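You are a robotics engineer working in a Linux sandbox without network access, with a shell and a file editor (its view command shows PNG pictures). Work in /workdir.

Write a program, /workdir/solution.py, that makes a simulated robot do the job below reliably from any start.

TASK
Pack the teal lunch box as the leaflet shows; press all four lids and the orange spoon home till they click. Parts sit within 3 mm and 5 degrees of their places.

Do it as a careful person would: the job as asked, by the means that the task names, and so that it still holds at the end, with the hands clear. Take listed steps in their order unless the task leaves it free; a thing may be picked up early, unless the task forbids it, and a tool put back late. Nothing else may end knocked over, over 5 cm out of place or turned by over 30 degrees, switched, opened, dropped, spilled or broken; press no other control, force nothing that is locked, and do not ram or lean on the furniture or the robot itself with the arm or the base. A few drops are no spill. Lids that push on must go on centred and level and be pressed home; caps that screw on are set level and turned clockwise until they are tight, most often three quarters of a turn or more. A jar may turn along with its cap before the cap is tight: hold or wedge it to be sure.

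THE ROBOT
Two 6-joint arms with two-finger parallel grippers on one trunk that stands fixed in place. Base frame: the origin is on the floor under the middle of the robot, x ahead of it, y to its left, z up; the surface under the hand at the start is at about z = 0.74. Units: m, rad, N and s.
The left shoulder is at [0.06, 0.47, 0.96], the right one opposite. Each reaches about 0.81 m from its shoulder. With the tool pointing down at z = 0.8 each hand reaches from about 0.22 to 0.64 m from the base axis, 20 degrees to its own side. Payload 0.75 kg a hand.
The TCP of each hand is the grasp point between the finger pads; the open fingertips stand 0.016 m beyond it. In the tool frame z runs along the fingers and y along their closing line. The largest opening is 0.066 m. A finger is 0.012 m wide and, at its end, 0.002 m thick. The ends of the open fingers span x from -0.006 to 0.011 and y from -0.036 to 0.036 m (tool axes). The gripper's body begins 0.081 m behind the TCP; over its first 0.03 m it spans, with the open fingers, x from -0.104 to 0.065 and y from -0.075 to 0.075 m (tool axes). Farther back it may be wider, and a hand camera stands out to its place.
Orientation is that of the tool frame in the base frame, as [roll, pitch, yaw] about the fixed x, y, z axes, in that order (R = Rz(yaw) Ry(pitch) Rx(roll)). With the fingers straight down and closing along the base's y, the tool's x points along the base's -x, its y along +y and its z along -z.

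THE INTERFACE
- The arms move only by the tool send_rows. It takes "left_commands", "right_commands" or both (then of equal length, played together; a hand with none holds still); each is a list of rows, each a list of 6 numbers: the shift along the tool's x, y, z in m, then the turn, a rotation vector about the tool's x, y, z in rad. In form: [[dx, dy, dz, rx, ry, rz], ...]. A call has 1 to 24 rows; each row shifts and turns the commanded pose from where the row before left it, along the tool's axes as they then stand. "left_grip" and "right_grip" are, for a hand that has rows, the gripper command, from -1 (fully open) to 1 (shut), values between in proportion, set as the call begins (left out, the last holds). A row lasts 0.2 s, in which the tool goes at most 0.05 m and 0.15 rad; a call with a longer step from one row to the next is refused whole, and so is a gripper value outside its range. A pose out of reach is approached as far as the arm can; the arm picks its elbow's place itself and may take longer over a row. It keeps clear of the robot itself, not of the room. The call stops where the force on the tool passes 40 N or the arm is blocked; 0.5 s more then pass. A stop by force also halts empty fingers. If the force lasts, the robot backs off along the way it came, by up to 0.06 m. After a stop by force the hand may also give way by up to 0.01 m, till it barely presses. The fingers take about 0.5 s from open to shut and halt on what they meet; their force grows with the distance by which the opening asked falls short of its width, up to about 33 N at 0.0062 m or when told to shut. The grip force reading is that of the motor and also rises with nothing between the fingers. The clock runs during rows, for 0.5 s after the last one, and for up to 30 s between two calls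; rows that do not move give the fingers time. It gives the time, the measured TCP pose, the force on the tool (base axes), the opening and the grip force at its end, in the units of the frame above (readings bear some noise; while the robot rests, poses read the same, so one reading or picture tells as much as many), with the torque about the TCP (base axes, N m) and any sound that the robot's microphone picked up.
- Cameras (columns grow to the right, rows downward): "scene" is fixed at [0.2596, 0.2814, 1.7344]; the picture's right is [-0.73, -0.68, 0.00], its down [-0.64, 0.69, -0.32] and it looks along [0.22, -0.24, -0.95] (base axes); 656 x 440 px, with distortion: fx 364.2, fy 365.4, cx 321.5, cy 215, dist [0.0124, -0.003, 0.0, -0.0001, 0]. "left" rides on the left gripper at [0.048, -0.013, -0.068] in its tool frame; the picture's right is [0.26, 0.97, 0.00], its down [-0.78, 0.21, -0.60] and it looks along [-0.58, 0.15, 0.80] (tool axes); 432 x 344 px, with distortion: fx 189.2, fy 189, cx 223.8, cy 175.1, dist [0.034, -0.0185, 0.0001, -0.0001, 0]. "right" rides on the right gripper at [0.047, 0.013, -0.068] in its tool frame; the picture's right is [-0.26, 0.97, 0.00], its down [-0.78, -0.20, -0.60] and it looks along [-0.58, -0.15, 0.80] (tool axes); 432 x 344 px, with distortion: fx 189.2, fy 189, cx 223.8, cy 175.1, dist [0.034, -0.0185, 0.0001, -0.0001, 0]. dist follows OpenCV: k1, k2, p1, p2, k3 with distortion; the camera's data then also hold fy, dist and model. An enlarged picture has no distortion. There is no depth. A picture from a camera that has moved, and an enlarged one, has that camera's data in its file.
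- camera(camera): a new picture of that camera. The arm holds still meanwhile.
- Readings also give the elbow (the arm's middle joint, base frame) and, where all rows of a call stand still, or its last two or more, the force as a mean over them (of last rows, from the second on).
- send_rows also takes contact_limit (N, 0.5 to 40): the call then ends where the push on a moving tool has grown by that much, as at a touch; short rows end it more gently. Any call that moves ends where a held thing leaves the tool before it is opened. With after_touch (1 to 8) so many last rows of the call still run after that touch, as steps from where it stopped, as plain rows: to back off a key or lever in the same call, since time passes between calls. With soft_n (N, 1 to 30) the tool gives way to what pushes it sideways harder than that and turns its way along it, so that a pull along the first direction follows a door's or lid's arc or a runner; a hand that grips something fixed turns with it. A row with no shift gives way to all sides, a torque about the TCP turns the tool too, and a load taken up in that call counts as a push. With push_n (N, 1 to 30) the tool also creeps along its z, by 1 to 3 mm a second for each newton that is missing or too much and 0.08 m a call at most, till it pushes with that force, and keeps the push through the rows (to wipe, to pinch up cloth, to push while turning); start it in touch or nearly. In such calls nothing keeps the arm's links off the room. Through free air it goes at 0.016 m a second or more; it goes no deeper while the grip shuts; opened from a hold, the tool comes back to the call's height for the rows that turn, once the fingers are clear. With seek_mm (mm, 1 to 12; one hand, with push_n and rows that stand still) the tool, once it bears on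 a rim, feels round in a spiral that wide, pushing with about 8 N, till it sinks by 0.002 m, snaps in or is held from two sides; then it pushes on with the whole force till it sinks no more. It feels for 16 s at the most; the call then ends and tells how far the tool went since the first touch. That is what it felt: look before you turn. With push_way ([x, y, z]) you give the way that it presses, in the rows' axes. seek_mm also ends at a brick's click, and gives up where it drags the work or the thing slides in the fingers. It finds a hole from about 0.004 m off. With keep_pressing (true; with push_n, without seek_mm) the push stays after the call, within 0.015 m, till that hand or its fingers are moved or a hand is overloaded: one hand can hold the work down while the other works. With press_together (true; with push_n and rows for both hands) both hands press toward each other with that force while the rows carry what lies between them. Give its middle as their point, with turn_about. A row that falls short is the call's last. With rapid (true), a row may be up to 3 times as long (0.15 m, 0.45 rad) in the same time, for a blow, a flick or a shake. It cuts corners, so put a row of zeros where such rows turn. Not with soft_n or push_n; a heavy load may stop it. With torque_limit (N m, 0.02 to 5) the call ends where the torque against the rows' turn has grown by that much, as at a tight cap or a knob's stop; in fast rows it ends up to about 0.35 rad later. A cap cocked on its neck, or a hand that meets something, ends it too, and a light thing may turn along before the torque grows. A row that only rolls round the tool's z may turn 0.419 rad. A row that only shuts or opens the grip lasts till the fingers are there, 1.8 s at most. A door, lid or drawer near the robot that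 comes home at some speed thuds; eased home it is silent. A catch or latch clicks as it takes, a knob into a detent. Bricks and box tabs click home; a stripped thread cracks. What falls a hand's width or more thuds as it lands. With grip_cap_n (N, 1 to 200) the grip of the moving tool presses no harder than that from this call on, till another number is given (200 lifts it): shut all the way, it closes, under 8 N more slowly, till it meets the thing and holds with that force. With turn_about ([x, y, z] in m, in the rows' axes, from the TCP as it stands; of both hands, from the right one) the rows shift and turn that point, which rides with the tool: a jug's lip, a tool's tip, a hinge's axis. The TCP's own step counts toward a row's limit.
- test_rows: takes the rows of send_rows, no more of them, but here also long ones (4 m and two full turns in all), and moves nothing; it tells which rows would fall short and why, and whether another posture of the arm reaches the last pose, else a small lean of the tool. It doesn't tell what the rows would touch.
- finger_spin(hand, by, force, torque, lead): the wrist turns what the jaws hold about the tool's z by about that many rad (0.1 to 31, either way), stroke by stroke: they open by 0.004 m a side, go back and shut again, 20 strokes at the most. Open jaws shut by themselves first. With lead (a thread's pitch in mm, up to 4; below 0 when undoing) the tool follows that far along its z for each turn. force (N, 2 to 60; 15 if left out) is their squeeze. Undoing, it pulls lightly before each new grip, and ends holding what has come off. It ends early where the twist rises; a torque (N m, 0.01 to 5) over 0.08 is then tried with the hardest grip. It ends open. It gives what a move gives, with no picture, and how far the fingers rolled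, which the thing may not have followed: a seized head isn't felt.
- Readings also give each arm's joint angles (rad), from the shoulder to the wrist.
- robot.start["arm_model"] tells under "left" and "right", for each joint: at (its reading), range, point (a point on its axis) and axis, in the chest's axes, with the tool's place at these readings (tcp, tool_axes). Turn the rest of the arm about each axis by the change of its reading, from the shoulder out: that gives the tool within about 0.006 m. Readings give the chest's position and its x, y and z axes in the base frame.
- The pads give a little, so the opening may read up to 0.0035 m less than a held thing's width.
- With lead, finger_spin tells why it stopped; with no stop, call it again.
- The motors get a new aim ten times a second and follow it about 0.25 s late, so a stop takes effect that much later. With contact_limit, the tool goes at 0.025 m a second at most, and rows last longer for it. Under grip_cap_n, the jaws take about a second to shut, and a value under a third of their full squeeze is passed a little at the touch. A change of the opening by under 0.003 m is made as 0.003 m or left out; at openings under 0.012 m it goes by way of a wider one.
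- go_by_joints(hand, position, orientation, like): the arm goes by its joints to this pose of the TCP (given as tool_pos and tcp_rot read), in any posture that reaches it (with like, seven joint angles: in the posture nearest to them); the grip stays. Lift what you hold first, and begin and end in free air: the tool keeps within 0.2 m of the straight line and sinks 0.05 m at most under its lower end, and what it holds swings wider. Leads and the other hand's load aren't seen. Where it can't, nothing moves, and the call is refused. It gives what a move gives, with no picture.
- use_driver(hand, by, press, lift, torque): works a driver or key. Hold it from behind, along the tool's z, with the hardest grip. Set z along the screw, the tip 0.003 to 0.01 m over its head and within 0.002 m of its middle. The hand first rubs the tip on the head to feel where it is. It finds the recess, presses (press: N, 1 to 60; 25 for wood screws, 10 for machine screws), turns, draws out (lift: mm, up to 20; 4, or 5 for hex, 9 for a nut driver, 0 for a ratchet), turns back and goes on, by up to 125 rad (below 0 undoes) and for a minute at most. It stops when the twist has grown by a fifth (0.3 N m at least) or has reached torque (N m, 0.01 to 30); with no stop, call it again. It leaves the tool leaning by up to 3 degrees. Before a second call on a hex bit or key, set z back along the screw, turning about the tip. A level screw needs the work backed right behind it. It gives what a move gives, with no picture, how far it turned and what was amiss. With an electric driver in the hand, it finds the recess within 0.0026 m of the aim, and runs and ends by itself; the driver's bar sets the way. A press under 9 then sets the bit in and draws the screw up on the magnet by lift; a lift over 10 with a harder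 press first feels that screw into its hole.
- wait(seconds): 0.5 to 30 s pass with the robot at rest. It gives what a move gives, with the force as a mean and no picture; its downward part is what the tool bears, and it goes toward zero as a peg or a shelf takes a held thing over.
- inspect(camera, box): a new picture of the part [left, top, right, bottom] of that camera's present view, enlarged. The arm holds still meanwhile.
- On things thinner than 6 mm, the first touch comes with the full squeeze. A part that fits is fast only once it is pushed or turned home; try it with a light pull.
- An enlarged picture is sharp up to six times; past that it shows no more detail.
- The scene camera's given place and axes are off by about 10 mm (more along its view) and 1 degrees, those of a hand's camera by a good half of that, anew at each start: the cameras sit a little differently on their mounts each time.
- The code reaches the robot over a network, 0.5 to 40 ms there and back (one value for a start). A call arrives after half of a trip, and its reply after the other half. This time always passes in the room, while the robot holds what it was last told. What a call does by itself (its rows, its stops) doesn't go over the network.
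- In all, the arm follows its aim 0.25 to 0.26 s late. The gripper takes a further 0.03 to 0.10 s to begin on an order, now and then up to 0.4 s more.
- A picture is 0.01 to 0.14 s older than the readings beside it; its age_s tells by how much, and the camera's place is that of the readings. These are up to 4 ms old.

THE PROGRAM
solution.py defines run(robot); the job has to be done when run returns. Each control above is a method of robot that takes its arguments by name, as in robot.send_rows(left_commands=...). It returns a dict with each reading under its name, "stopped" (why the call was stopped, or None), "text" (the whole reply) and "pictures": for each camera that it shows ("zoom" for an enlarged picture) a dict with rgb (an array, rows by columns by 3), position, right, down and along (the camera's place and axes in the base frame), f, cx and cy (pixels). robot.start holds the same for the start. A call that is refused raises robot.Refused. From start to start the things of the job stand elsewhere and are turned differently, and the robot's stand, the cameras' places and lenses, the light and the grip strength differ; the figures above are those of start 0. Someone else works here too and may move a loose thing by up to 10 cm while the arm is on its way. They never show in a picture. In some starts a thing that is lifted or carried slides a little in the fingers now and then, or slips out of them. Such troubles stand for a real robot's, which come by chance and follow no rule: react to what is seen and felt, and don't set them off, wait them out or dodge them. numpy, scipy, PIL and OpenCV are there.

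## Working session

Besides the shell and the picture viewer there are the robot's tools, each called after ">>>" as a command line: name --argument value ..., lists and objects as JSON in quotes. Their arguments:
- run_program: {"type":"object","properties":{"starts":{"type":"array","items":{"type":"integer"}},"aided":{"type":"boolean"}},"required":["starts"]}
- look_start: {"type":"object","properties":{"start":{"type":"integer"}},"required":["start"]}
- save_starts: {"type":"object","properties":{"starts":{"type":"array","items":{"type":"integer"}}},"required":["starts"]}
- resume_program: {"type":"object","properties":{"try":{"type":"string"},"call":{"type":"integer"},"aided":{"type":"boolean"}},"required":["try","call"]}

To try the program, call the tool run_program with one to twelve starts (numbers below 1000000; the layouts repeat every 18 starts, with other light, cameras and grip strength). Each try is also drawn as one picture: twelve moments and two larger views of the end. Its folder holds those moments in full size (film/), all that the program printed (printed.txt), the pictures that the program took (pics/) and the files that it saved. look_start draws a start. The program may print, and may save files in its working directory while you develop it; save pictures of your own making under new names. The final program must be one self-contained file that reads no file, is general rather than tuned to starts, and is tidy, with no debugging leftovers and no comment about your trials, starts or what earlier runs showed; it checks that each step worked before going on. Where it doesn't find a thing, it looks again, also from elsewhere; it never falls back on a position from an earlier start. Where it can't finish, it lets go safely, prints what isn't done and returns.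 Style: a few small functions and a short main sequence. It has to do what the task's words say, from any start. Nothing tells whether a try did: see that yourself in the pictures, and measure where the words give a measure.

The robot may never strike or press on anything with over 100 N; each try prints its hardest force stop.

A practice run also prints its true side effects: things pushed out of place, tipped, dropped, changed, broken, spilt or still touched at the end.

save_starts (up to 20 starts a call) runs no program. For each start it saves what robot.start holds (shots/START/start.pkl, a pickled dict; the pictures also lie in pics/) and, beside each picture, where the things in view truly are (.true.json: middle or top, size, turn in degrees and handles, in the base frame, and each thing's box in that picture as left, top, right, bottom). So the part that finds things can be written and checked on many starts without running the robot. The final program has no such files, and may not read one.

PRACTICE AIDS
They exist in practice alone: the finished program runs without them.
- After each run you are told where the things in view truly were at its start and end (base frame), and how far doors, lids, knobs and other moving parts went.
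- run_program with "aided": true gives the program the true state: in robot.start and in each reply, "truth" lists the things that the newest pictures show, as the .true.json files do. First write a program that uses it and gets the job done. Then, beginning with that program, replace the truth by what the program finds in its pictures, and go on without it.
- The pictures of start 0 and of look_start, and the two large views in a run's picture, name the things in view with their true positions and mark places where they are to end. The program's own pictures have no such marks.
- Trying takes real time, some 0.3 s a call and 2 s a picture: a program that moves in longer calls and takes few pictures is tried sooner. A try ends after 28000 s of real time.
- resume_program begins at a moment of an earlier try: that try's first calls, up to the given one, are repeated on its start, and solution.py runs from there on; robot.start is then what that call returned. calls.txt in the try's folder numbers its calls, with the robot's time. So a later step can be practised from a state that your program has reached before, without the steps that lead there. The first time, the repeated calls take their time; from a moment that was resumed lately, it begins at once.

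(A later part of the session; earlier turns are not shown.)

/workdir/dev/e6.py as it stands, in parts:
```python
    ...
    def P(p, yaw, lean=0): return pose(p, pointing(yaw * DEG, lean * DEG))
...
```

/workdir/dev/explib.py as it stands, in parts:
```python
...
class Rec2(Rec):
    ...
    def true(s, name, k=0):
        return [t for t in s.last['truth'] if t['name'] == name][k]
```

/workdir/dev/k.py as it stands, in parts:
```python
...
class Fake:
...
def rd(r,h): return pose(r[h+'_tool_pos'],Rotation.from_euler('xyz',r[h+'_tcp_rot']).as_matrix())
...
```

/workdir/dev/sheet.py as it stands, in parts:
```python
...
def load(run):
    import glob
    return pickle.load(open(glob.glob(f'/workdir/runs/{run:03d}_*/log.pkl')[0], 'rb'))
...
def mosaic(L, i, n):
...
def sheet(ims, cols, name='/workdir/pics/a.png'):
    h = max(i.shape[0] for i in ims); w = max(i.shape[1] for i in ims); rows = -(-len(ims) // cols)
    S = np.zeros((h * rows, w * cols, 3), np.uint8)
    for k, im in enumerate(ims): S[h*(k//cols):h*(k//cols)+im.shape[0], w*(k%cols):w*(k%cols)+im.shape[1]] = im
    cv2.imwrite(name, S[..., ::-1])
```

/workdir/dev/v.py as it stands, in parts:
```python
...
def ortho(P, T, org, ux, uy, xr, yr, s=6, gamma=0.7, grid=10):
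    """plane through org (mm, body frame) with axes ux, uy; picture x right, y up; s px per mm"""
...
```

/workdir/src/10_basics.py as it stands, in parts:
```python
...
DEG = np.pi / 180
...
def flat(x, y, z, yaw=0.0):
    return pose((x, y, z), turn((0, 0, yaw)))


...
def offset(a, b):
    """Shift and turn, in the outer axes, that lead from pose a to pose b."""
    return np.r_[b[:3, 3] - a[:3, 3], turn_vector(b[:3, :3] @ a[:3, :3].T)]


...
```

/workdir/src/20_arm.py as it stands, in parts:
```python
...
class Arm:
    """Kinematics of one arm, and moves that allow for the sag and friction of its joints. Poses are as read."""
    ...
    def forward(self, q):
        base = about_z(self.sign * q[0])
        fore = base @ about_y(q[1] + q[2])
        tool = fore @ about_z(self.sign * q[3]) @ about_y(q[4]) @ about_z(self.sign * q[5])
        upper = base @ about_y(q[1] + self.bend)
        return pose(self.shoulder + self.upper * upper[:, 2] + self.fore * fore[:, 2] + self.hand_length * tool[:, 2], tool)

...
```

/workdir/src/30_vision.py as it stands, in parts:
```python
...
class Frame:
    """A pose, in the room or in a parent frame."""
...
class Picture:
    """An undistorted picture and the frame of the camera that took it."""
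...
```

```bash
cd /workdir; cat dev/g3.py dev/g8.py dev/g9.py dev/g10.py dev/k.py; cat p; ls runs; cat shots/0/pics/000_scene.true.json | head -c 3500
```

```text
from v import *
def box(g):
    L_,W,H,r,t=g['L'],g['W'],g['H'],g['r'],g['t']; b=g['b']; e=g['e']
    outer=np.vstack([rrect(L_-2*e,W-2*e,r-e,0),rrect(L_-.6*e,W-.6*e,r-.3*e,.3*e),rrect(L_,W,r,e),rrect(L_,W,r,H-b),rrect(L_-.6*b,W-.6*b,r-.3*b,H-.3*b),rrect(L_-2*b,W-2*b,r-b,H)])
    P=[Piece(outer,'teal',solid=False)]
    for s in (1,-1):
        P+=[Piece(cub(s*L_/2,s*(L_/2-t),-W/2+3,W/2-3,0,H)),Piece(cub(-L_/2+3,L_/2-3,s*W/2,s*(W/2-t),0,H))]
    for x in (-g['rx'],0,g['rx']):
        P+=[Piece(circ(g['r0'],g['fz'],x,g['ry']),'any',line=True),Piece(circ(g['r1'],g['rz'],x,g['ry']),'any',line=True)]
    return P
g=dict(L=228,W=158,H=58,r=6,t=3,b=1.3,e=2,rx=70,ry=45,r0=23.5,r1=25.3,fz=3.5,rz=7.5)
if __name__=='__main__':
    L=load(5); C=pickle.load(open('dev/cams5.pkl','rb')); V=[]
    B=Body('box',box(g),flat(.475,.045,.74,-np.pi/2))
    for i in (5,16,27,38):
        cam=Frame(C[i]); Ps=[Picture(pic(L,i+1+k),cam) for k in range(9)]
        q=fit([(P,B) for P in Ps],{cam:spread(10,10,10,4,4,4)},[B],(12,8,5,5,5)); print(q[B],offset(C[i],cam.pose)/spread(1,1,1,1,1,1)); V+=[(P,B) for P in Ps]
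    refine_geometry(box,g,['W','r','b','e','rx','ry','r0','r1','fz','rz'],V,reach=2,rounds=4)
    sheet([draw(V[k][0],[B],[B],1.5) for k in (10,13,14,19,22,23,28,31,32)],3)
    for k,i in enumerate((5,16,27,38)): C[i]=V[9*k][0].camera.pose
    pickle.dump(C,open('dev/cams5b.pkl','wb'))
from v import *
L=load(5)
g=dict(pz=9,pt=3,r=8,hx=40,hy=6,hz=27,hc=0,LL=232,LW=162)
def lid(g):
    return [Piece(np.vstack([rrect(g['LL'],g['LW'],g['r'],g['pz']-.5),rrect(g['LL']-1,g['LW']-1,g['r']-.5,g['pz']),rrect(g['LL'],g['LW'],g['r'],g['pz']-g['pt']+.5)]),'teal'),
            Piece(np.vstack([rrect(2*g['hx'],2*g['hy'],2,g['pz']),rrect(2*g['hx'],2*g['hy'],2,g['hz']-2),rrect(2*g['hx']-1.2,2*g['hy']-1.2,1.4,g['hz']-.6),rrect(2*g['hx']-4,2*g['hy']-4,.1,g['hz'])])+[0,g['hc'],0],'cream')]
def plate(n): return [Piece(cub(-n/2,n/2,-1.5,1.5,0,46)),Piece([[-n/2,-1.5,46],[n/2,-1.5,46],[n/2,1.5,46],[-n/2,1.5,46]],'any',line=True)]
if __name__=='__main__':
    y=-87*DEG
    B=Body('lid',lid(g),flat(.339,-.243,.744,y))
    M=[mosaic(L,i,3) for i in (67,78,89,102)]; P=[Picture(m,Frame(given(m))) for m in M]
    D=[Body('long',plate(221),flat(.504,-.233,.744,y)),Body('s1',plate(86),flat(.555,-.170,.744,y)),Body('s2',plate(86),flat(.562,-.289,.744,y))]
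    cams={p.camera:spread(10,10,10,3,3,3) for p in P}
    print(fit([(p,B) for p in P],cams,[B],(60,40,30,20,12,8,5,5)).values())
    for p,m in zip(P,M): print(offset(given(m),p.camera.pose)/spread(1,1,1,1,1,1))
    refine_geometry(lid,g,['pz','r','hx','hy','hc'],[(p,B) for p in P],reach=8,rounds=3)
    refine_geometry(lid,g,['pz','pt','r','hx','hy','hc'],[(p,B) for p in P],reach=4,rounds=3)
    for p,m in zip(P,M): print(offset(given(m),p.camera.pose)/spread(1,1,1,1,1,1))
    sheet([cv2.resize(draw(p,[B]+D,[B]+D,1,3),None,fx=.6,fy=.6,interpolation=cv2.INTER_AREA) for p in P],2)
    pickle.dump([p.camera.pose for p in P],open('dev/cams5c.pkl','wb'))
from v import *
from scipy.optimize import least_squares
U=spread(1,1,1,1,1,1)
sets=pickle.load(open('dev/fingersets.pkl','rb'))
old=colour_map
import v
def cm(rgb,c):
    if c!='black': return old(rgb,c)
    return np.clip(3.2-0.75*np.log(rgb.max(2)+5),-1,2).astype(np.float32)*1.6
v.colour_map=cm
def finger(g,s,H=34):
    def sec(h): return [[x,s*y,16-h] for x in (g['xa']-g['sa']*h,g['xb']+g['sb']*h) for y in (g['ki']*h+g['y0'],g['y0']+g['t0']+g['ko']*h)]
    return [Piece(sec(0)+sec(H),'black'),Piece([[x,s*y,16-H+z] for x in (-20,20) for y in (-1,22) for z in (1,-10)])]
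g=dict(xa=-1.5,xb=8.2,sa=.33,sb=.235,ki=.078,t0=1.5,ko=.45,y0=0)
cams=[Frame(m.copy()) for h,m,it in sets]
V=[[(Picture(d,c),Body('f',None,pose((0,s*w/2,0))),s) for d,w in it for s in (1,-1)] for c,(h,m,it) in zip(cams,sets)]
keys=['xa','xb','sa','sb','ki','ko','t0','y0']
for reach in (20,14,10,8,6,4,3,2,2):
    # Gauss-Newton over shape and cameras
    n=len(keys); H=np.zeros((n+6*len(cams),)*2); G=np.zeros(len(H)); allm=[]
    for ci,(c,vs) in enumerate(zip(cams,V)):
        W=1/spread(3.5,3.5,3.5,.5,.5,.5)**2; sl=slice(n+6*ci,n+6*ci+6); H[sl,sl]+=np.diag(W); G[sl]+=W*offset(sets[ci][1],c.local)
        for P,b,s in vs:
            b.pieces=finger(g,s); pc=b.pieces[0]; pts,nr=outline(P,b,pc,4); a,c2,sh=OUTLINE_TRACE
            seen=visible(P,b,pc,pts,[b]); px=P.project(apply(b.pose,pts[seen]))[0]; d,cl=find_edges(P,px,nr[seen],'black',reach); e=px+nr[seen]*d[:,None]
            def res(g): p=finger(g,s)[0].points; return ((P.project(apply(b.pose,((1-sh)*p[a]+sh*p[c2])[seen]))[0]-e)*nr[seen]).sum(1)
            m=res(g); J=[(res({**g,k:g[k]+1e-3})-m)/1e-3 for k in keys]; c0=c.local
            for k in range(6): c.local=moved(c0,np.eye(6)[k]*1e-5); J.append((res(g)-m)/1e-5)
            c.local=c0; J=np.array(J).T; sc=max(.5,reach*.5); w=cl/(1+(m/sc)**2)**2/max(1,sc)**2*.3; idx=np.r_[:n,sl.start:sl.stop]
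            H[np.ix_(idx,idx)]+=J.T@(J*w[:,None]); G[idx]+=J.T@(w*m); allm+=list(m[cl>0])
    pri=dict(xa=(-1.5,1),xb=(8.2,1),sa=(.43,.1),sb=(.235,.05),ki=(.078,.05),ko=(.45,.05),t0=(1.5,.3),y0=(0,.5))
    for i,k in enumerate(keys): H[i,i]+=1/pri[k][1]**2; G[i]+=(g[k]-pri[k][0])/pri[k][1]**2
    st=-np.linalg.solve(H,G)
    for i,k in enumerate(keys): g[k]+=st[i]
    for ci,c in enumerate(cams): c.local=moved(c.local,st[n+6*ci:][:6])
    print(reach,len(allm),np.median(np.abs(allm)).round(2),{k:round(float(x),3) for k,x in g.items()})
D=np.array([offset(s[1],c.local)/U for s,c in zip(sets,cams)]); print(D[:6]); print(D[2::2].mean(0),D[2::2].std(0)); print(D[3::2].mean(0),D[3::2].std(0))
ims=[]
for ci,k in ((0,2),(1,2),(1,10),(4,0),(7,0),(20,0)):
    bs=[V[ci][k][1],V[ci][k+1][1]]; ims.append(draw(V[ci][k][0],bs,bs,1.2,gamma=.45))
sheet(ims,3)
from v import *
import v
U=spread(1,1,1,1,1,1)
COLOURS['wood']=((18,42),(0.35,0.85),(25,300)); COLOURS['orange']=((10,34),(0.78,2),(40,300)); COLOURS['yellow']=((37,58),(0.7,2),(40,300))
L=load(8); M=[mosaic(L,i,3) for i in (23,35,47,60)]; P=[Picture(m,Frame(given(m))) for m in M]
def lathe(prof,n=48): return np.vstack([circ(r,z,n=n) for r,z in prof])
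def plid(c): return lambda g:[Piece(lathe([(g['lr'],0),(g['lr'],g['lh']-g['lb']),(g['lr']-g['lb'],g['lh'])]),c)]
def pot(c): return lambda g:[Piece(lathe([(g['p0']-g['pb'],0),(g['p0'],g['pb']),(g['p1'],39.3),(g['p1']-.6,40)]),c)]
def man(g): return [Piece(lathe([(g['m%d'%i],z) for i,z in enumerate((0,2,6,12,18,25,31,35,37))]),'orange')]
def ice(g): b=g['ib']; return [Piece(np.vstack([rrect(72-2*e,20-2*e,b-e+.01,z) for e,z in ((b,0),(.3*b,.3*b),(0,b),(0,45-b),(.3*b,45-.3*b),(b,45))]),'blue')]
def bur(g): return [Piece(np.vstack([lathe([(g['b2'],s*52),(g['b1'],s*g['bl1']),(g['b0'],s*g['bl0'])])[:,[2,0,1]]+[0,0,18] for s in (1,-1)]),'any')]
def board(g): return [Piece(np.vstack([rrect(g['BL'],g['BW'],g['Br'],z,6) for z in (g['Bz0'],g['Bz'])]),'wood')]
g=dict(lr=28.5,lh=11,lb=1,p0=22.5,p1=25,pb=1,ib=3,b0=18,b1=16,b2=12,bl1=49,bl0=44,BL=360,BW=240,Br=14,Bz=8,Bz0=1,**{'m%d'%i:r for i,r in enumerate((12,18,22.5,24.5,25,24.3,21.5,16,10))})
T={'lg':(plid('green'),.492,.303,0),'lr':(plid('red'),.492,.227,0),'ly':(plid('yellow'),.493,.379,0),'pg':(pot('green'),.576,.226,0),'pr':(pot('red'),.577,.378,0),'py':(pot('yellow'),.576,.302,0),
 'man':(man,.408,.235,0),'ice':(ice,.321,.236,0),'b1':(bur,.424,.341,-83),'b2':(bur,.312,.321,120)}
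B={k:Body(k,f(g),flat(x,y,.744,a*DEG)) for k,(f,x,y,a) in T.items()}; S=list(B.values())
if __name__=='__main__':
    cams={p.camera:spread(10,10,10,3,3,3) for p in P}
    print(fit([(p,b) for p in P for b in S[:8]],cams,S,(60,40,30,20,12,8,5,5)).values())
    print(fit([(p,b) for p in P for b in S[:8]],{**cams,**{b:spread(.3,.3,0,0,0,.4) for b in S[:8]}},S,(5,5,3)).values())
    for p,m in zip(P,M): print(offset(given(m),p.camera.pose)/U)
    pickle.dump(([p.camera.pose for p in P],{k:b.local for k,b in B.items()}),open('dev/cams8.pkl','wb'))
    for ks,keys in ((('lg','lr','ly'),['lr','lh','lb']),(('pg','pr','py'),['p0','p1','pb']),(('man',),['m%d'%i for i in range(9)]),(('ice',),['ib']),(('b1','b2'),['b0','b1','b2','bl0','bl1'])):
        for k in ks: refine_geometry(T[k][0],dict(g) if len(ks)>1 else g,keys,[(p,B[k]) for p in P],lambda b:S,reach=4,rounds=2,camfree=False)
    sheet([cv2.resize(draw(p,S,S,1,3),None,fx=.62,fy=.62,interpolation=cv2.INTER_AREA) for p in (P[0],P[2],P[3])]+[ortho(P[3],flat(.45,.3,.74),(0,0,8),(1,0,0),(0,1,0),(-220,180),(-160,160),2,grid=20)],2)
from v import *
exec(open('/workdir/src/20_arm.py').read())
class Fake:
    def __init__(s,start): s.start=start
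def rd(r,h): return pose(r[h+'_tool_pos'],Rotation.from_euler('xyz',r[h+'_tcp_rot']).as_matrix())
U=spread(1,1,1,1,1,1)
#!/bin/bash
# runs python from stdin with dev/v.py loaded; removes the old picture first
cd /workdir; rm -f pics/a.png; { echo "import sys; sys.path.insert(0,'/workdir/dev')"; cat; } > /tmp/a$$.py; OMP_NUM_THREADS=1 python3 /tmp/a$$.py; rm /tmp/a$$.py
002_start0
003_start4
004_start0
005_start12
006_start12
007_start0
007_start12
008_start12
009_start12
010_start12
{"time_s": 0.0, "things": [{"name": "teal lunch box", "centre": [0.475, -0.005, 0.769], "size": [0.228, 0.158, 0.058], "yaw": -90.0, "tilt": 0, "foot_top_z": [0.74, 0.798], "box": [285, 156, 381, 252]}, {"name": "long divider", "centre": [0.525, -0.283, 0.767], "size": [0.221, 0.007, 0.046], "yaw": -85.0, "tilt": 0, "foot_top_z": [0.744, 0.79], "box": [359, 100, 404, 159]}, {"name": "short divider", "centre": [0.577, -0.218, 0.767], "size": [0.086, 0.003, 0.046], "yaw": -85.0, "tilt": 0, "foot_top_z": [0.744, 0.79], "box": [346, 119, 365, 147]}, {"name": "short divider", "centre": [0.586, -0.338, 0.767], "size": [0.086, 0.003, 0.046], "yaw": -85.0, "tilt": 0, "foot_top_z": [0.744, 0.79], "box": [369, 92, 388, 120]}, {"name": "green guacamole pot", "centre": [0.59, 0.177, 0.764], "size": [0.05, 0.05, 0.04], "yaw": 2.0, "tilt": 0, "foot_top_z": [0.744, 0.784], "box": [248, 213, 267, 233]}, {"name": "red salsa pot", "centre": [0.558, 0.326, 0.764], "size": [0.05, 0.05, 0.04], "yaw": 115.0, "tilt": 0, "foot_top_z": [0.744, 0.784], "box": [215, 260, 237, 279]}, {"name": "yellow queso pot", "centre": [0.587, 0.253, 0.764], "size": [0.05, 0.05, 0.04], "yaw": 2.0, "tilt": 0, "foot_top_z": [0.744, 0.784], "box": [229, 233, 248, 253]}, {"name": "foil burrito", "centre": [0.415, 0.291, 0.762], "size": [0.104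, 0.036, 0.036], "yaw": -88.0, "tilt": 0, "foot_top_z": [0.744, 0.78], "box": [257, 279, 290, 316]}, {"name": "foil burrito", "centre": [0.34, 0.288, 0.762], "size": [0.104, 0.036, 0.036], "yaw": -88.0, "tilt": 0, "foot_top_z": [0.744, 0.78], "box": [278, 298, 312, 336]}, {"name": "blue ice pack", "centre": [0.319, 0.178, 0.766], "size": [0.072, 0.02, 0.045], "yaw": 125.0, "tilt": 0, "foot_top_z": [0.744, 0.789], "box": [324, 275, 335, 306]}, {"name": "mandarin", "centre": [0.421, 0.178, 0.762], "size": [0.05, 0.05, 0.037], "yaw": 2.0, "tilt": 0, "foot_top_z": [0.744, 0.781], "box": [293, 255, 311, 274]}, {"name": "green pot lid", "centre": [0.503, 0.25, 0.749], "size": [0.057, 0.057, 0.011], "yaw": 2.0, "tilt": 0, "foot_top_z": [0.744, 0.755], "box": [252, 254, 273, 275]}, {"name": "red pot lid", "centre": [0.506, 0.174, 0.749], "size": [0.057, 0.057, 0.011], "yaw": 2.0, "tilt": 0, "foot_top_z": [0.744, 0.755], "box": [271, 233, 292, 254]}, {"name": "yellow pot lid", "centre": [0.478, 0.329, 0.749], "size": [0.057, 0.057, 0.011], "yaw": -84.0, "tilt": 0, "foot_top_z": [0.744, 0.755], "box": [237, 281, 259, 303]}, {"name": "lunch box lid", "centre": [0.362, -0.295, 0.757], "size": [0.232, 0.162, 0.027], "yaw": -85.0, "tilt": 0, "foot_top_z": [0.744, 0.771], "box": [382, 122, 469, 206]}, {"name": "orange spoon", "centre": [0.481, -0.286, 0.749], "size": [0.133, 0.032, 0.011], "yaw": -85.0, "tilt": 0, "foot_top_z": [0.744, 0.755], "box": [379, 124, 408, 157]}]}
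```

View /workdir/start0/pics/000_scene.png

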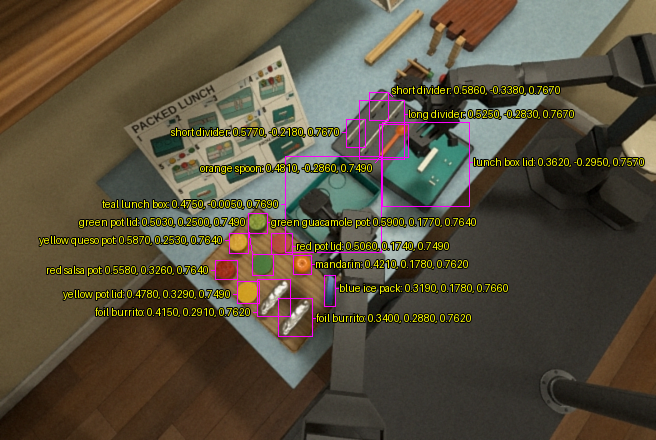

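```bash
cd /workdir
./p <<'EOF'
from v import *
L=load(5)
M=[mosaic(L,i,3) for i in (67,78,89,102)]
sheet([cv2.resize((255*(m['rgb']/255)**.75).astype(np.uint8),None,fx=.62,fy=.62,interpolation=cv2.INTER_AREA) for m in M],2)
import json
for s in range(18):
    T={}
    for f in glob.glob(f'shots/{s}/pics/*.true.json'):
        for t in json.load(open(f))['things']: T[t['name'],tuple(t['centre'])]=t
    g=lambda n:[(np.array(t['centre'][:2])*1000).round().astype(int).tolist()+[t['yaw']] for k,t in T.items() if k[0]==n]
    print(s,g('teal lunch box'),g('lunch box lid'),g('long divider'),g('short divider'),g('orange spoon'),g('foil burrito'),g('blue ice pack'))
EOF
```

```text
0 [[475, -5, -90.0]] [[362, -295, -85.0]] [[525, -283, -85.0]] [[577, -218, -85.0], [586, -338, -85.0]] [[481, -286, -85.0]] [[415, 291, -88.0], [340, 288, -88.0]] [[319, 178, 125.0]]
1 [[480, -1, -92.0]] [[340, -298, -87.0]] [[503, -289, -87.0]] [[556, -225, -87.0], [564, -345, -87.0]] [[459, -291, -87.0]] [[406, 304, -90.0], [331, 303, -90.0]] [[322, 190, 0.0]]
2 [[473, 42, -84.0]] [[346, -240, -93.0]] [[509, -248, -93.0]] [[569, -191, -93.0], [563, -311, -93.0]] [[472, -203, -98.0]] [[400, 355, -90.0], [325, 355, -90.0]] [[315, 242, 0.0]]
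3 [[532, 136, -93.0]] [[408, -150, -87.0]] [[571, -142, -87.0]] [[625, -79, -87.0], [630, -199, -87.0]] [[527, -144, -87.0]] [[455, 447, -91.0], [380, 448, -91.0]] [[360, 320, -150.0]]
4 [[501, 148, -34.0]] [[335, -141, -89.0]] [[498, -137, -89.0]] [[553, -76, -89.0], [556, -196, -89.0]] [[454, -139, -89.0]] [[400, 455, -90.0], [325, 455, -90.0]] [[315, 342, 0.0]]
5 [[522, 10, -91.0]] [[397, -299, -86.0]] [[560, -289, -86.0]] [[613, -225, -86.0], [620, -345, -86.0]] [[516, -292, -86.0]] [[450, 305, -90.0], [388, 301, -74.0]] [[384, 194, 118.0]]
6 [[475, -5, -90.0]] [[358, -278, -94.0]] [[520, -290, -94.0]] [[581, -234, -94.0], [573, -354, -94.0]] [[476, -287, -94.0]] [[400, 305, -90.0], [302, 302, -114.0]] [[315, 192, 0.0]]
7 [[470, -15, 19.0]] [[361, -291, -87.0]] [[524, -283, -87.0]] [[578, -221, -87.0], [583, -341, -87.0]] [[480, -285, -87.0]] [[394, 283, -85.0], [319, 277, -85.0]] [[308, 171, -32.0]]
8 [[531, 94, -101.0]] [[388, -187, -92.0]] [[551, -193, -92.0]] [[610, -135, -92.0], [606, -255, -92.0]] [[507, -191, -92.0]] [[439, 416, 98.0], [352, 363, -135.0]] [[357, 287, 0.0]]
9 [[483, 3, -92.0]] [[357, -288, -92.0]] [[520, -293, -92.0]] [[579, -235, -92.0], [575, -355, -92.0]] [[476, -292, -92.0]] [[409, 300, -91.0], [316, 274, -126.0]] [[322, 188, -1.0]]
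10 [[506, -13, 177.0]] [[345, -272, -94.0]] [[507, -282, -94.0]] [[568, -226, -94.0], [560, -345, -94.0]] [[463, -280, -94.0]] [[391, 283, -86.0], [316, 277, -86.0]] [[303, 173, -43.0]]
11 [[475, 15, -3.0]] [[341, -280, -92.0]] [[504, -286, -92.0]] [[563, -228, -92.0], [559, -347, -92.0]] [[460, -284, -92.0]] [[400, 305, -90.0], [325, 305, -90.0]] [[315, 192, 0.0]]
12 [[475, 45, -90.0]] [[339, -243, -87.0]] [[502, -233, -87.0]] [[555, -170, -87.0], [562, -289, -87.0]] [[458, -236, -87.0]] [[424, 341, -83.0], [312, 321, 120.0]] [[321, 236, 0.0]]
13 [[534, 87, -87.0]] [[400, -200, -86.0]] [[562, -190, -86.0]] [[615, -126, -86.0], [623, -246, -86.0]] [[518, -193, -86.0]] [[471, 399, -92.0], [396, 402, -92.0]] [[388, 309, -154.0]]
14 [[486, -3, 170.0]] [[356, -288, -89.0]] [[519, -284, -89.0]] [[574, -223, -89.0], [577, -343, -89.0]] [[475, -285, -89.0]] [[411, 305, -90.0], [336, 305, -90.0]] [[326, 192, 0.0]]
15 [[492, -14, 169.0]] [[349, -277, -96.0]] [[511, -294, -96.0]] [[574, -241, -96.0], [561, -360, -96.0]] [[467, -290, -96.0]] [[381, 265, 145.0], [279, 266, 85.0]] [[307, 170, 2.0]]
16 [[475, 145, -90.0]] [[359, -125, -91.0]] [[522, -129, -91.0]] [[580, -70, -91.0], [577, -190, -91.0]] [[478, -128, -91.0]] [[422, 441, -89.0], [347, 440, -89.0]] [[339, 327, 1.0]]
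17 [[480, 41, 14.0]] [[338, -235, -91.0]] [[501, -239, -91.0]] [[559, -180, -91.0], [557, -300, -91.0]] [[457, -238, -91.0]] [[419, 350, -100.0], [329, 390, -179.0]] [[322, 228, -1.0]]
```

View /workdir/pics/a.png

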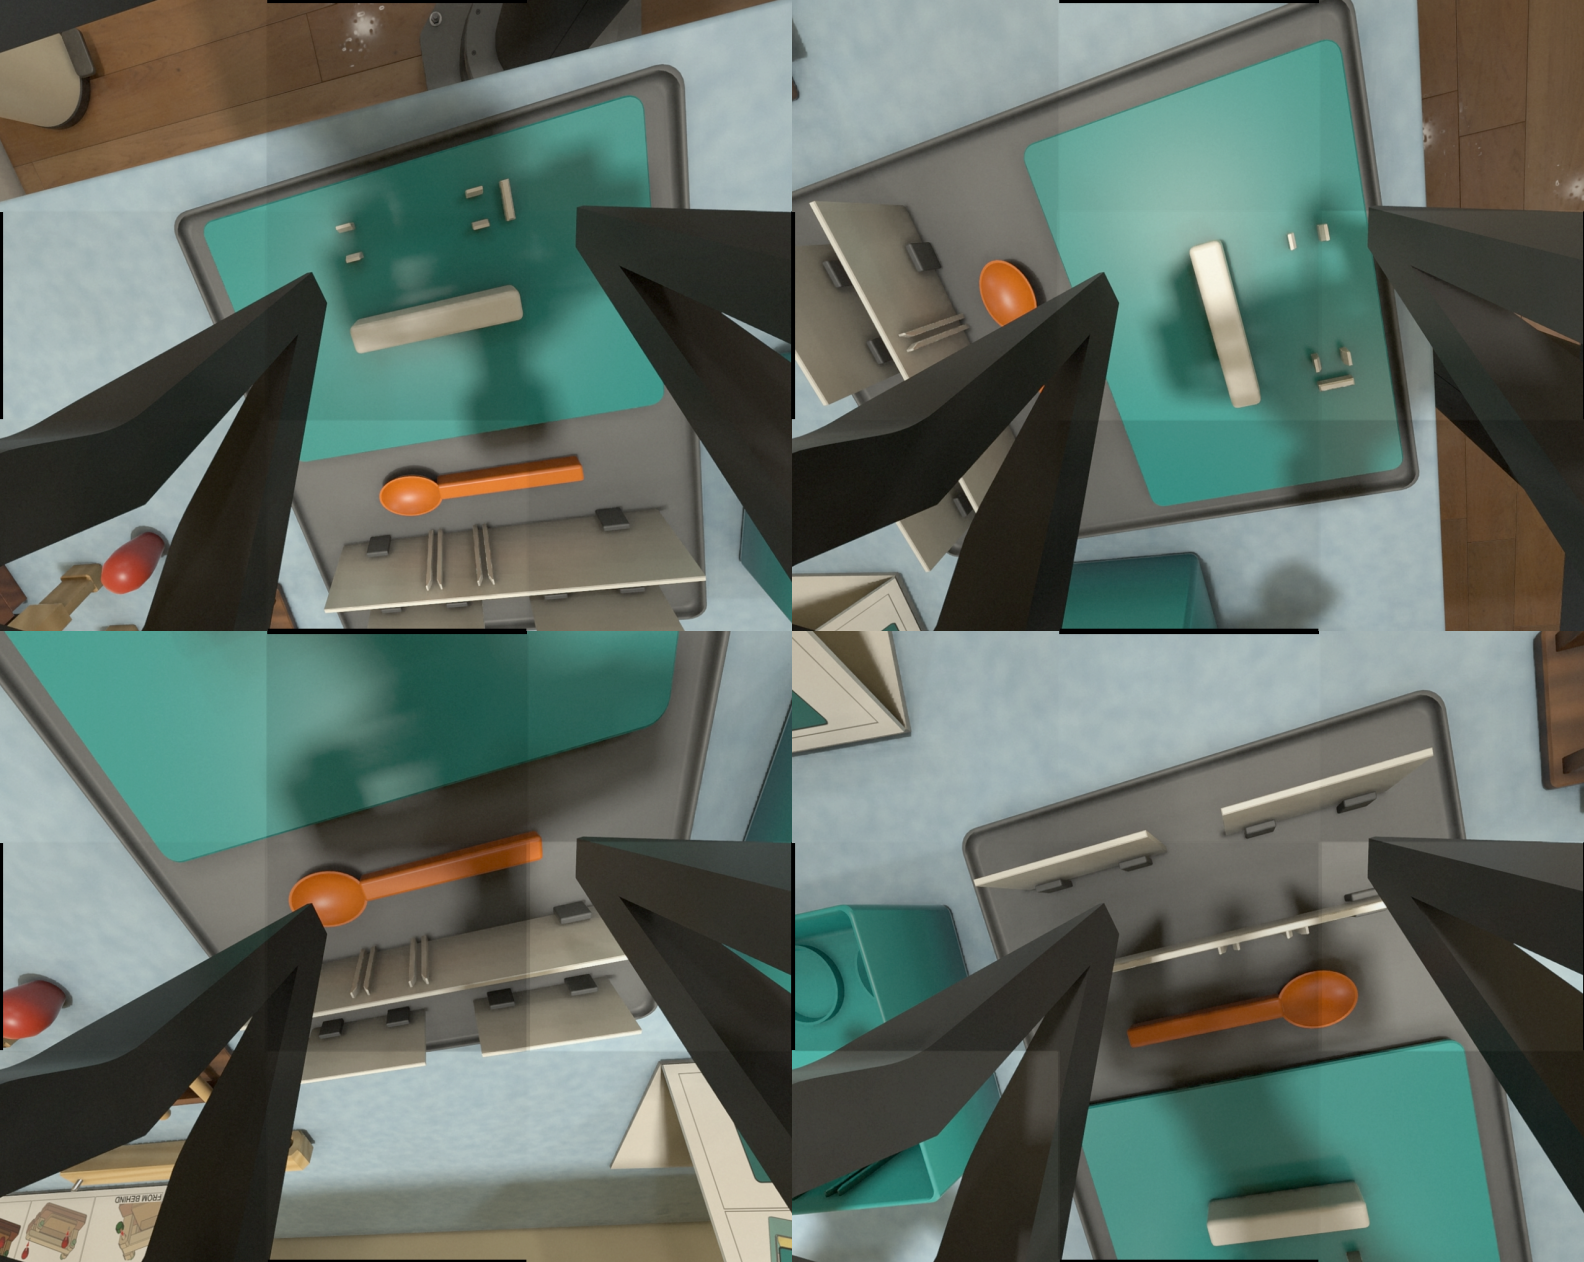

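```bash
cd /workdir; ./p <<'EOF'
from v import *
L=load(5); M=[mosaic(L,i,3) for i in (67,78,89,102)]; C=pickle.load(open('dev/cams5c.pkl','rb')); P=[Picture(m,Frame(c)) for m,c in zip(M,C)]
T=flat(.339,-.243,.74,-87*DEG)
ims=[ortho(p,T,(0,0,10),(1,0,0),(0,1,0),(-160,160),(-130,290),1.9,grid=20) for p in (P[0],P[3])]
L=load(8); M=[mosaic(L,i,3) for i in (23,35,47,60)]; C=pickle.load(open('dev/cams8.pkl','rb'))[0]; P=[Picture(m,Frame(c)) for m,c in zip(M,C)]
ims+=[ortho(p,flat(.45,.3,.74,-90*DEG),(0,0,10),(1,0,0),(0,1,0),(-160,160),(-210,210),1.9,grid=20) for p in (P[0],)]
sheet(ims,3)
EOF
```

```text
(no output)
```

View /workdir/pics/a.png

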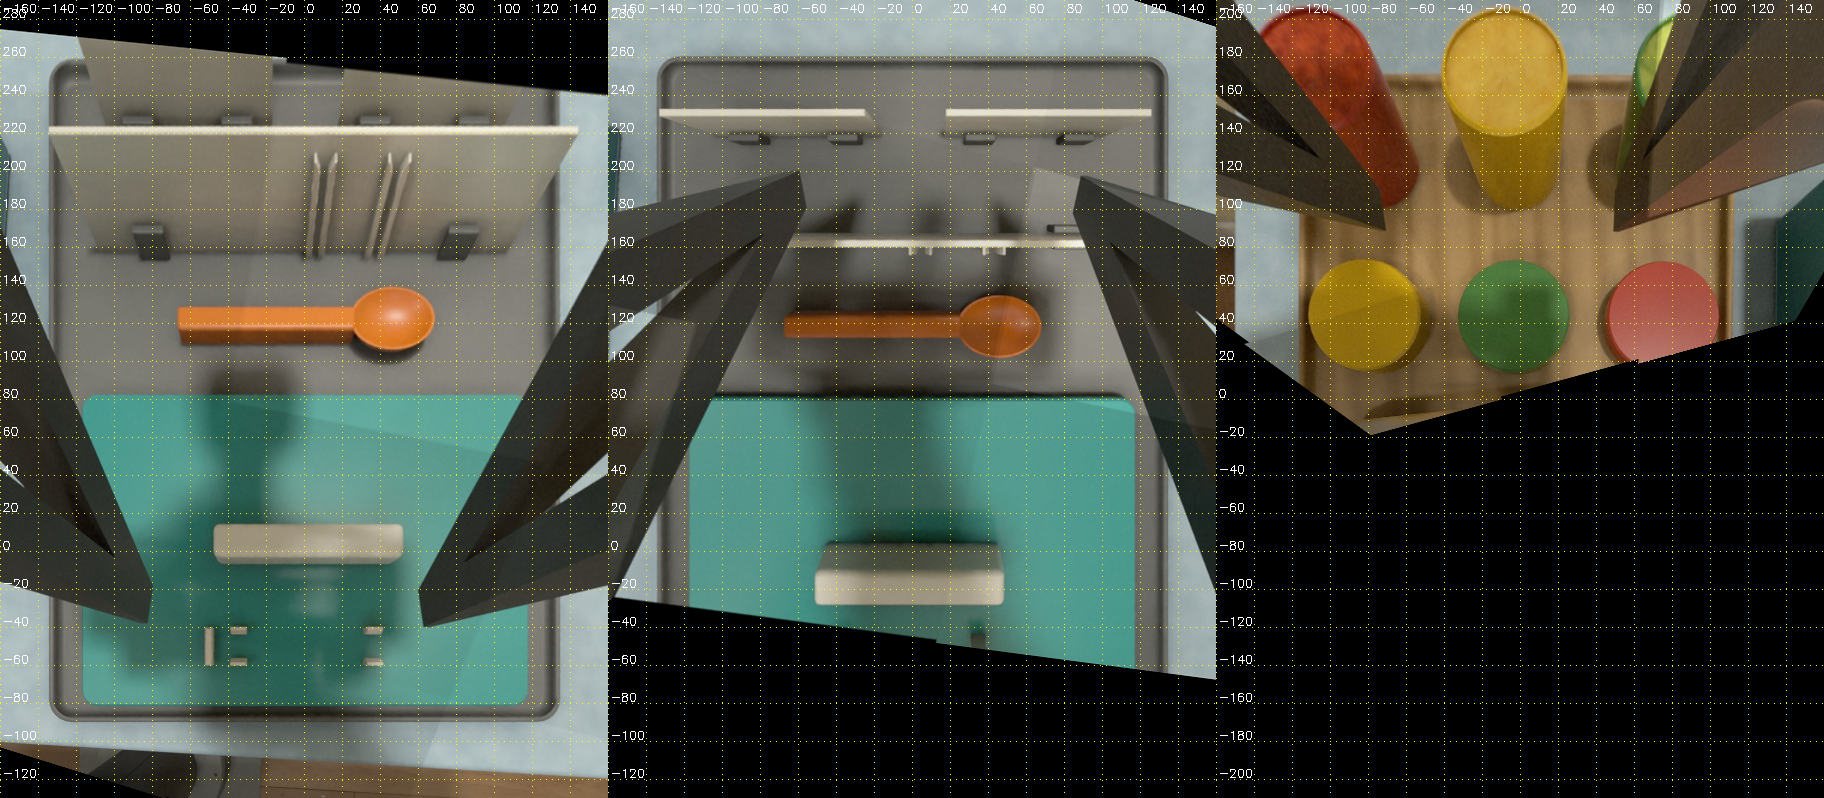

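```bash
cd /workdir
./p <<'EOF'
from k import *
L=load(10); A=Arm(Fake(L[0][2]),'right'); print(A.limits, A.bend, A.upper, A.fore, A.hand_length); print(Arm(Fake(L[0][2]),'left').limits)
for h in ('left','right'):
    A=Arm(Fake(L[0][2]),h); D=[]
    for n,kw,r,t in L:
        if h+'_tool_pos' in r:
            q=np.array(r[h+'_joint angles'])[[0,1,3,4,5,6]]; D.append(offset(A.forward(q),rd(r,h))*1000)
    D=np.array(D); print(h,len(D),D.mean(0),D.std(0))
for run in (5,6,8):
  L=load(run)
  for h in ('left','right'):
    A=Arm(Fake(L[0][2]),h); D=[]
    for n,kw,r,t in L:
        if h+'_tool_pos' in r:
            q=np.array(r[h+'_joint angles'])[[0,1,3,4,5,6]]; D.append(offset(A.forward(q),rd(r,h))*1000)
    D=np.array(D); print(run,h,len(D),D.mean(0),D.std(0))
L=load(6)
for n,kw,r,t in L:
    if n=='send_rows' and any('grip' in k for k in kw): print({k:v for k,v in kw.items() if 'comm' not in k}, r['left_grip_width'],r['right_grip_width'],r['left_grip_force'],r['right_grip_force'])
print({k:v for k,v in pic(L,0).items() if k!='rgb'}); print(list(L[0][2]['pictures']))
for n,kw,r,t in L:
    if n=='inspect': print(kw,{k:v for k,v in r['pictures']['zoom'].items() if k!='rgb'}); break
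print([ (n,list(r['pictures'])) for n,kw,r,t in L[:6]])
EOF
```

```text
[[-3.05 -1.82  0.03 -3.05 -1.83 -3.05]
 [ 3.05  1.22  3.11  3.05  2.2   3.05]] 0.1958603017008807 0.3058947041058409 0.3000076999011858 0.19974526277236218
[[-3.05 -1.82  0.03 -3.05 -1.83 -3.05]
 [ 3.05  1.22  3.11  3.05  2.2   3.05]]
left 70 [ 0.1  -0.04  0.26 -0.63 -0.11  0.86] [0.27 0.27 0.32 1.03 0.94 0.92]
right 70 [ 0.04 -0.01  0.   -0.17 -0.5  -1.28] [0.15 0.19 0.32 1.28 0.55 0.41]
5 left 24 [ 0.02 -0.07  0.3  -0.92  0.02  0.81] [0.35 0.34 0.39 0.91 0.88 1.14]
5 right 24 [ 0.24 -0.08  0.25  0.18 -1.19 -0.94] [0.26 0.25 0.19 0.91 1.15 0.84]
6 left 88 [ 0.12 -0.04  0.35 -0.55  0.14  0.67] [0.29 0.29 0.35 1.15 1.19 1.06]
6 right 88 [ 0.21  0.02  0.27 -0.09 -1.17 -1.14] [0.18 0.23 0.25 1.07 0.92 1.17]
8 left 23 [ 0.11 -0.    0.22 -0.19 -0.44  0.89] [0.32 0.28 0.36 1.   1.25 0.72]
8 right 23 [ 0.1  -0.08  0.28 -0.6  -1.49 -0.56] [0.24 0.25 0.23 0.86 1.05 0.86]
{'left_grip': -1} 0.0659 0.0659 0.0 0.0
{'left_grip': -0.5} 0.05 0.0659 0.1 0.0
{'left_grip': 0} 0.0331 0.0659 0.0 0.1
{'left_grip': 0.5} 0.0158 0.0659 0.0 0.1
{'left_grip': 0.9} 0.004 0.0659 0.0 0.0
{'left_grip': -1} 0.0655 0.0659 0.1 0.0
{'left_grip': 1} 0.0 0.0659 24.0 0.0
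{'left_grip': -1} 0.0655 0.0659 0.1 0.1
{'right_grip': 1} 0.0655 0.0 0.0 22.8
{'right_grip': -1} 0.0655 0.0659 0.0 0.1
{'right_grip': -0.5} 0.0655 0.05 0.0 0.1
{'right_grip': 0} 0.0655 0.0331 0.0 0.0
{'right_grip': 0.5} 0.0655 0.0158 0.1 0.0
{'right_grip': 0.9} 0.0655 0.004 0.1 0.1
{'right_grip': -1} 0.0655 0.0659 0.0 0.0
{'position': array([0.26, 0.2 , 1.78]), 'right': array([-0.55, -0.83,  0.  ]), 'down': array([-0.82,  0.54, -0.22]), 'along': array([ 0.18, -0.12, -0.98]), 'f': 370.0, 'cx': 321.5, 'cy': 215.0, 'fy': 371.3, 'dist': array([ 0.01, -0.  ,  0.  , -0.  ,  0.  ]), 'model': 'radial', 'age_s': 0.125}
['scene', 'right', 'left']
{'camera': 'left', 'box': [0, 0, 432, 344]} {'position': array([0.43, 0.14, 0.95]), 'right': array([0.97, 0.26, 0.03]), 'down': array([ 0.2 , -0.82,  0.53]), 'along': array([ 0.16, -0.51, -0.85]), 'f': 184.6, 'cx': 223.9, 'cy': 175.0, 'age_s': 0.042}
[('start', ['scene', 'right', 'left']), ('send_rows', []), ('send_rows', []), ('inspect', ['zoom']), ('send_rows', []), ('inspect', ['zoom'])]
```

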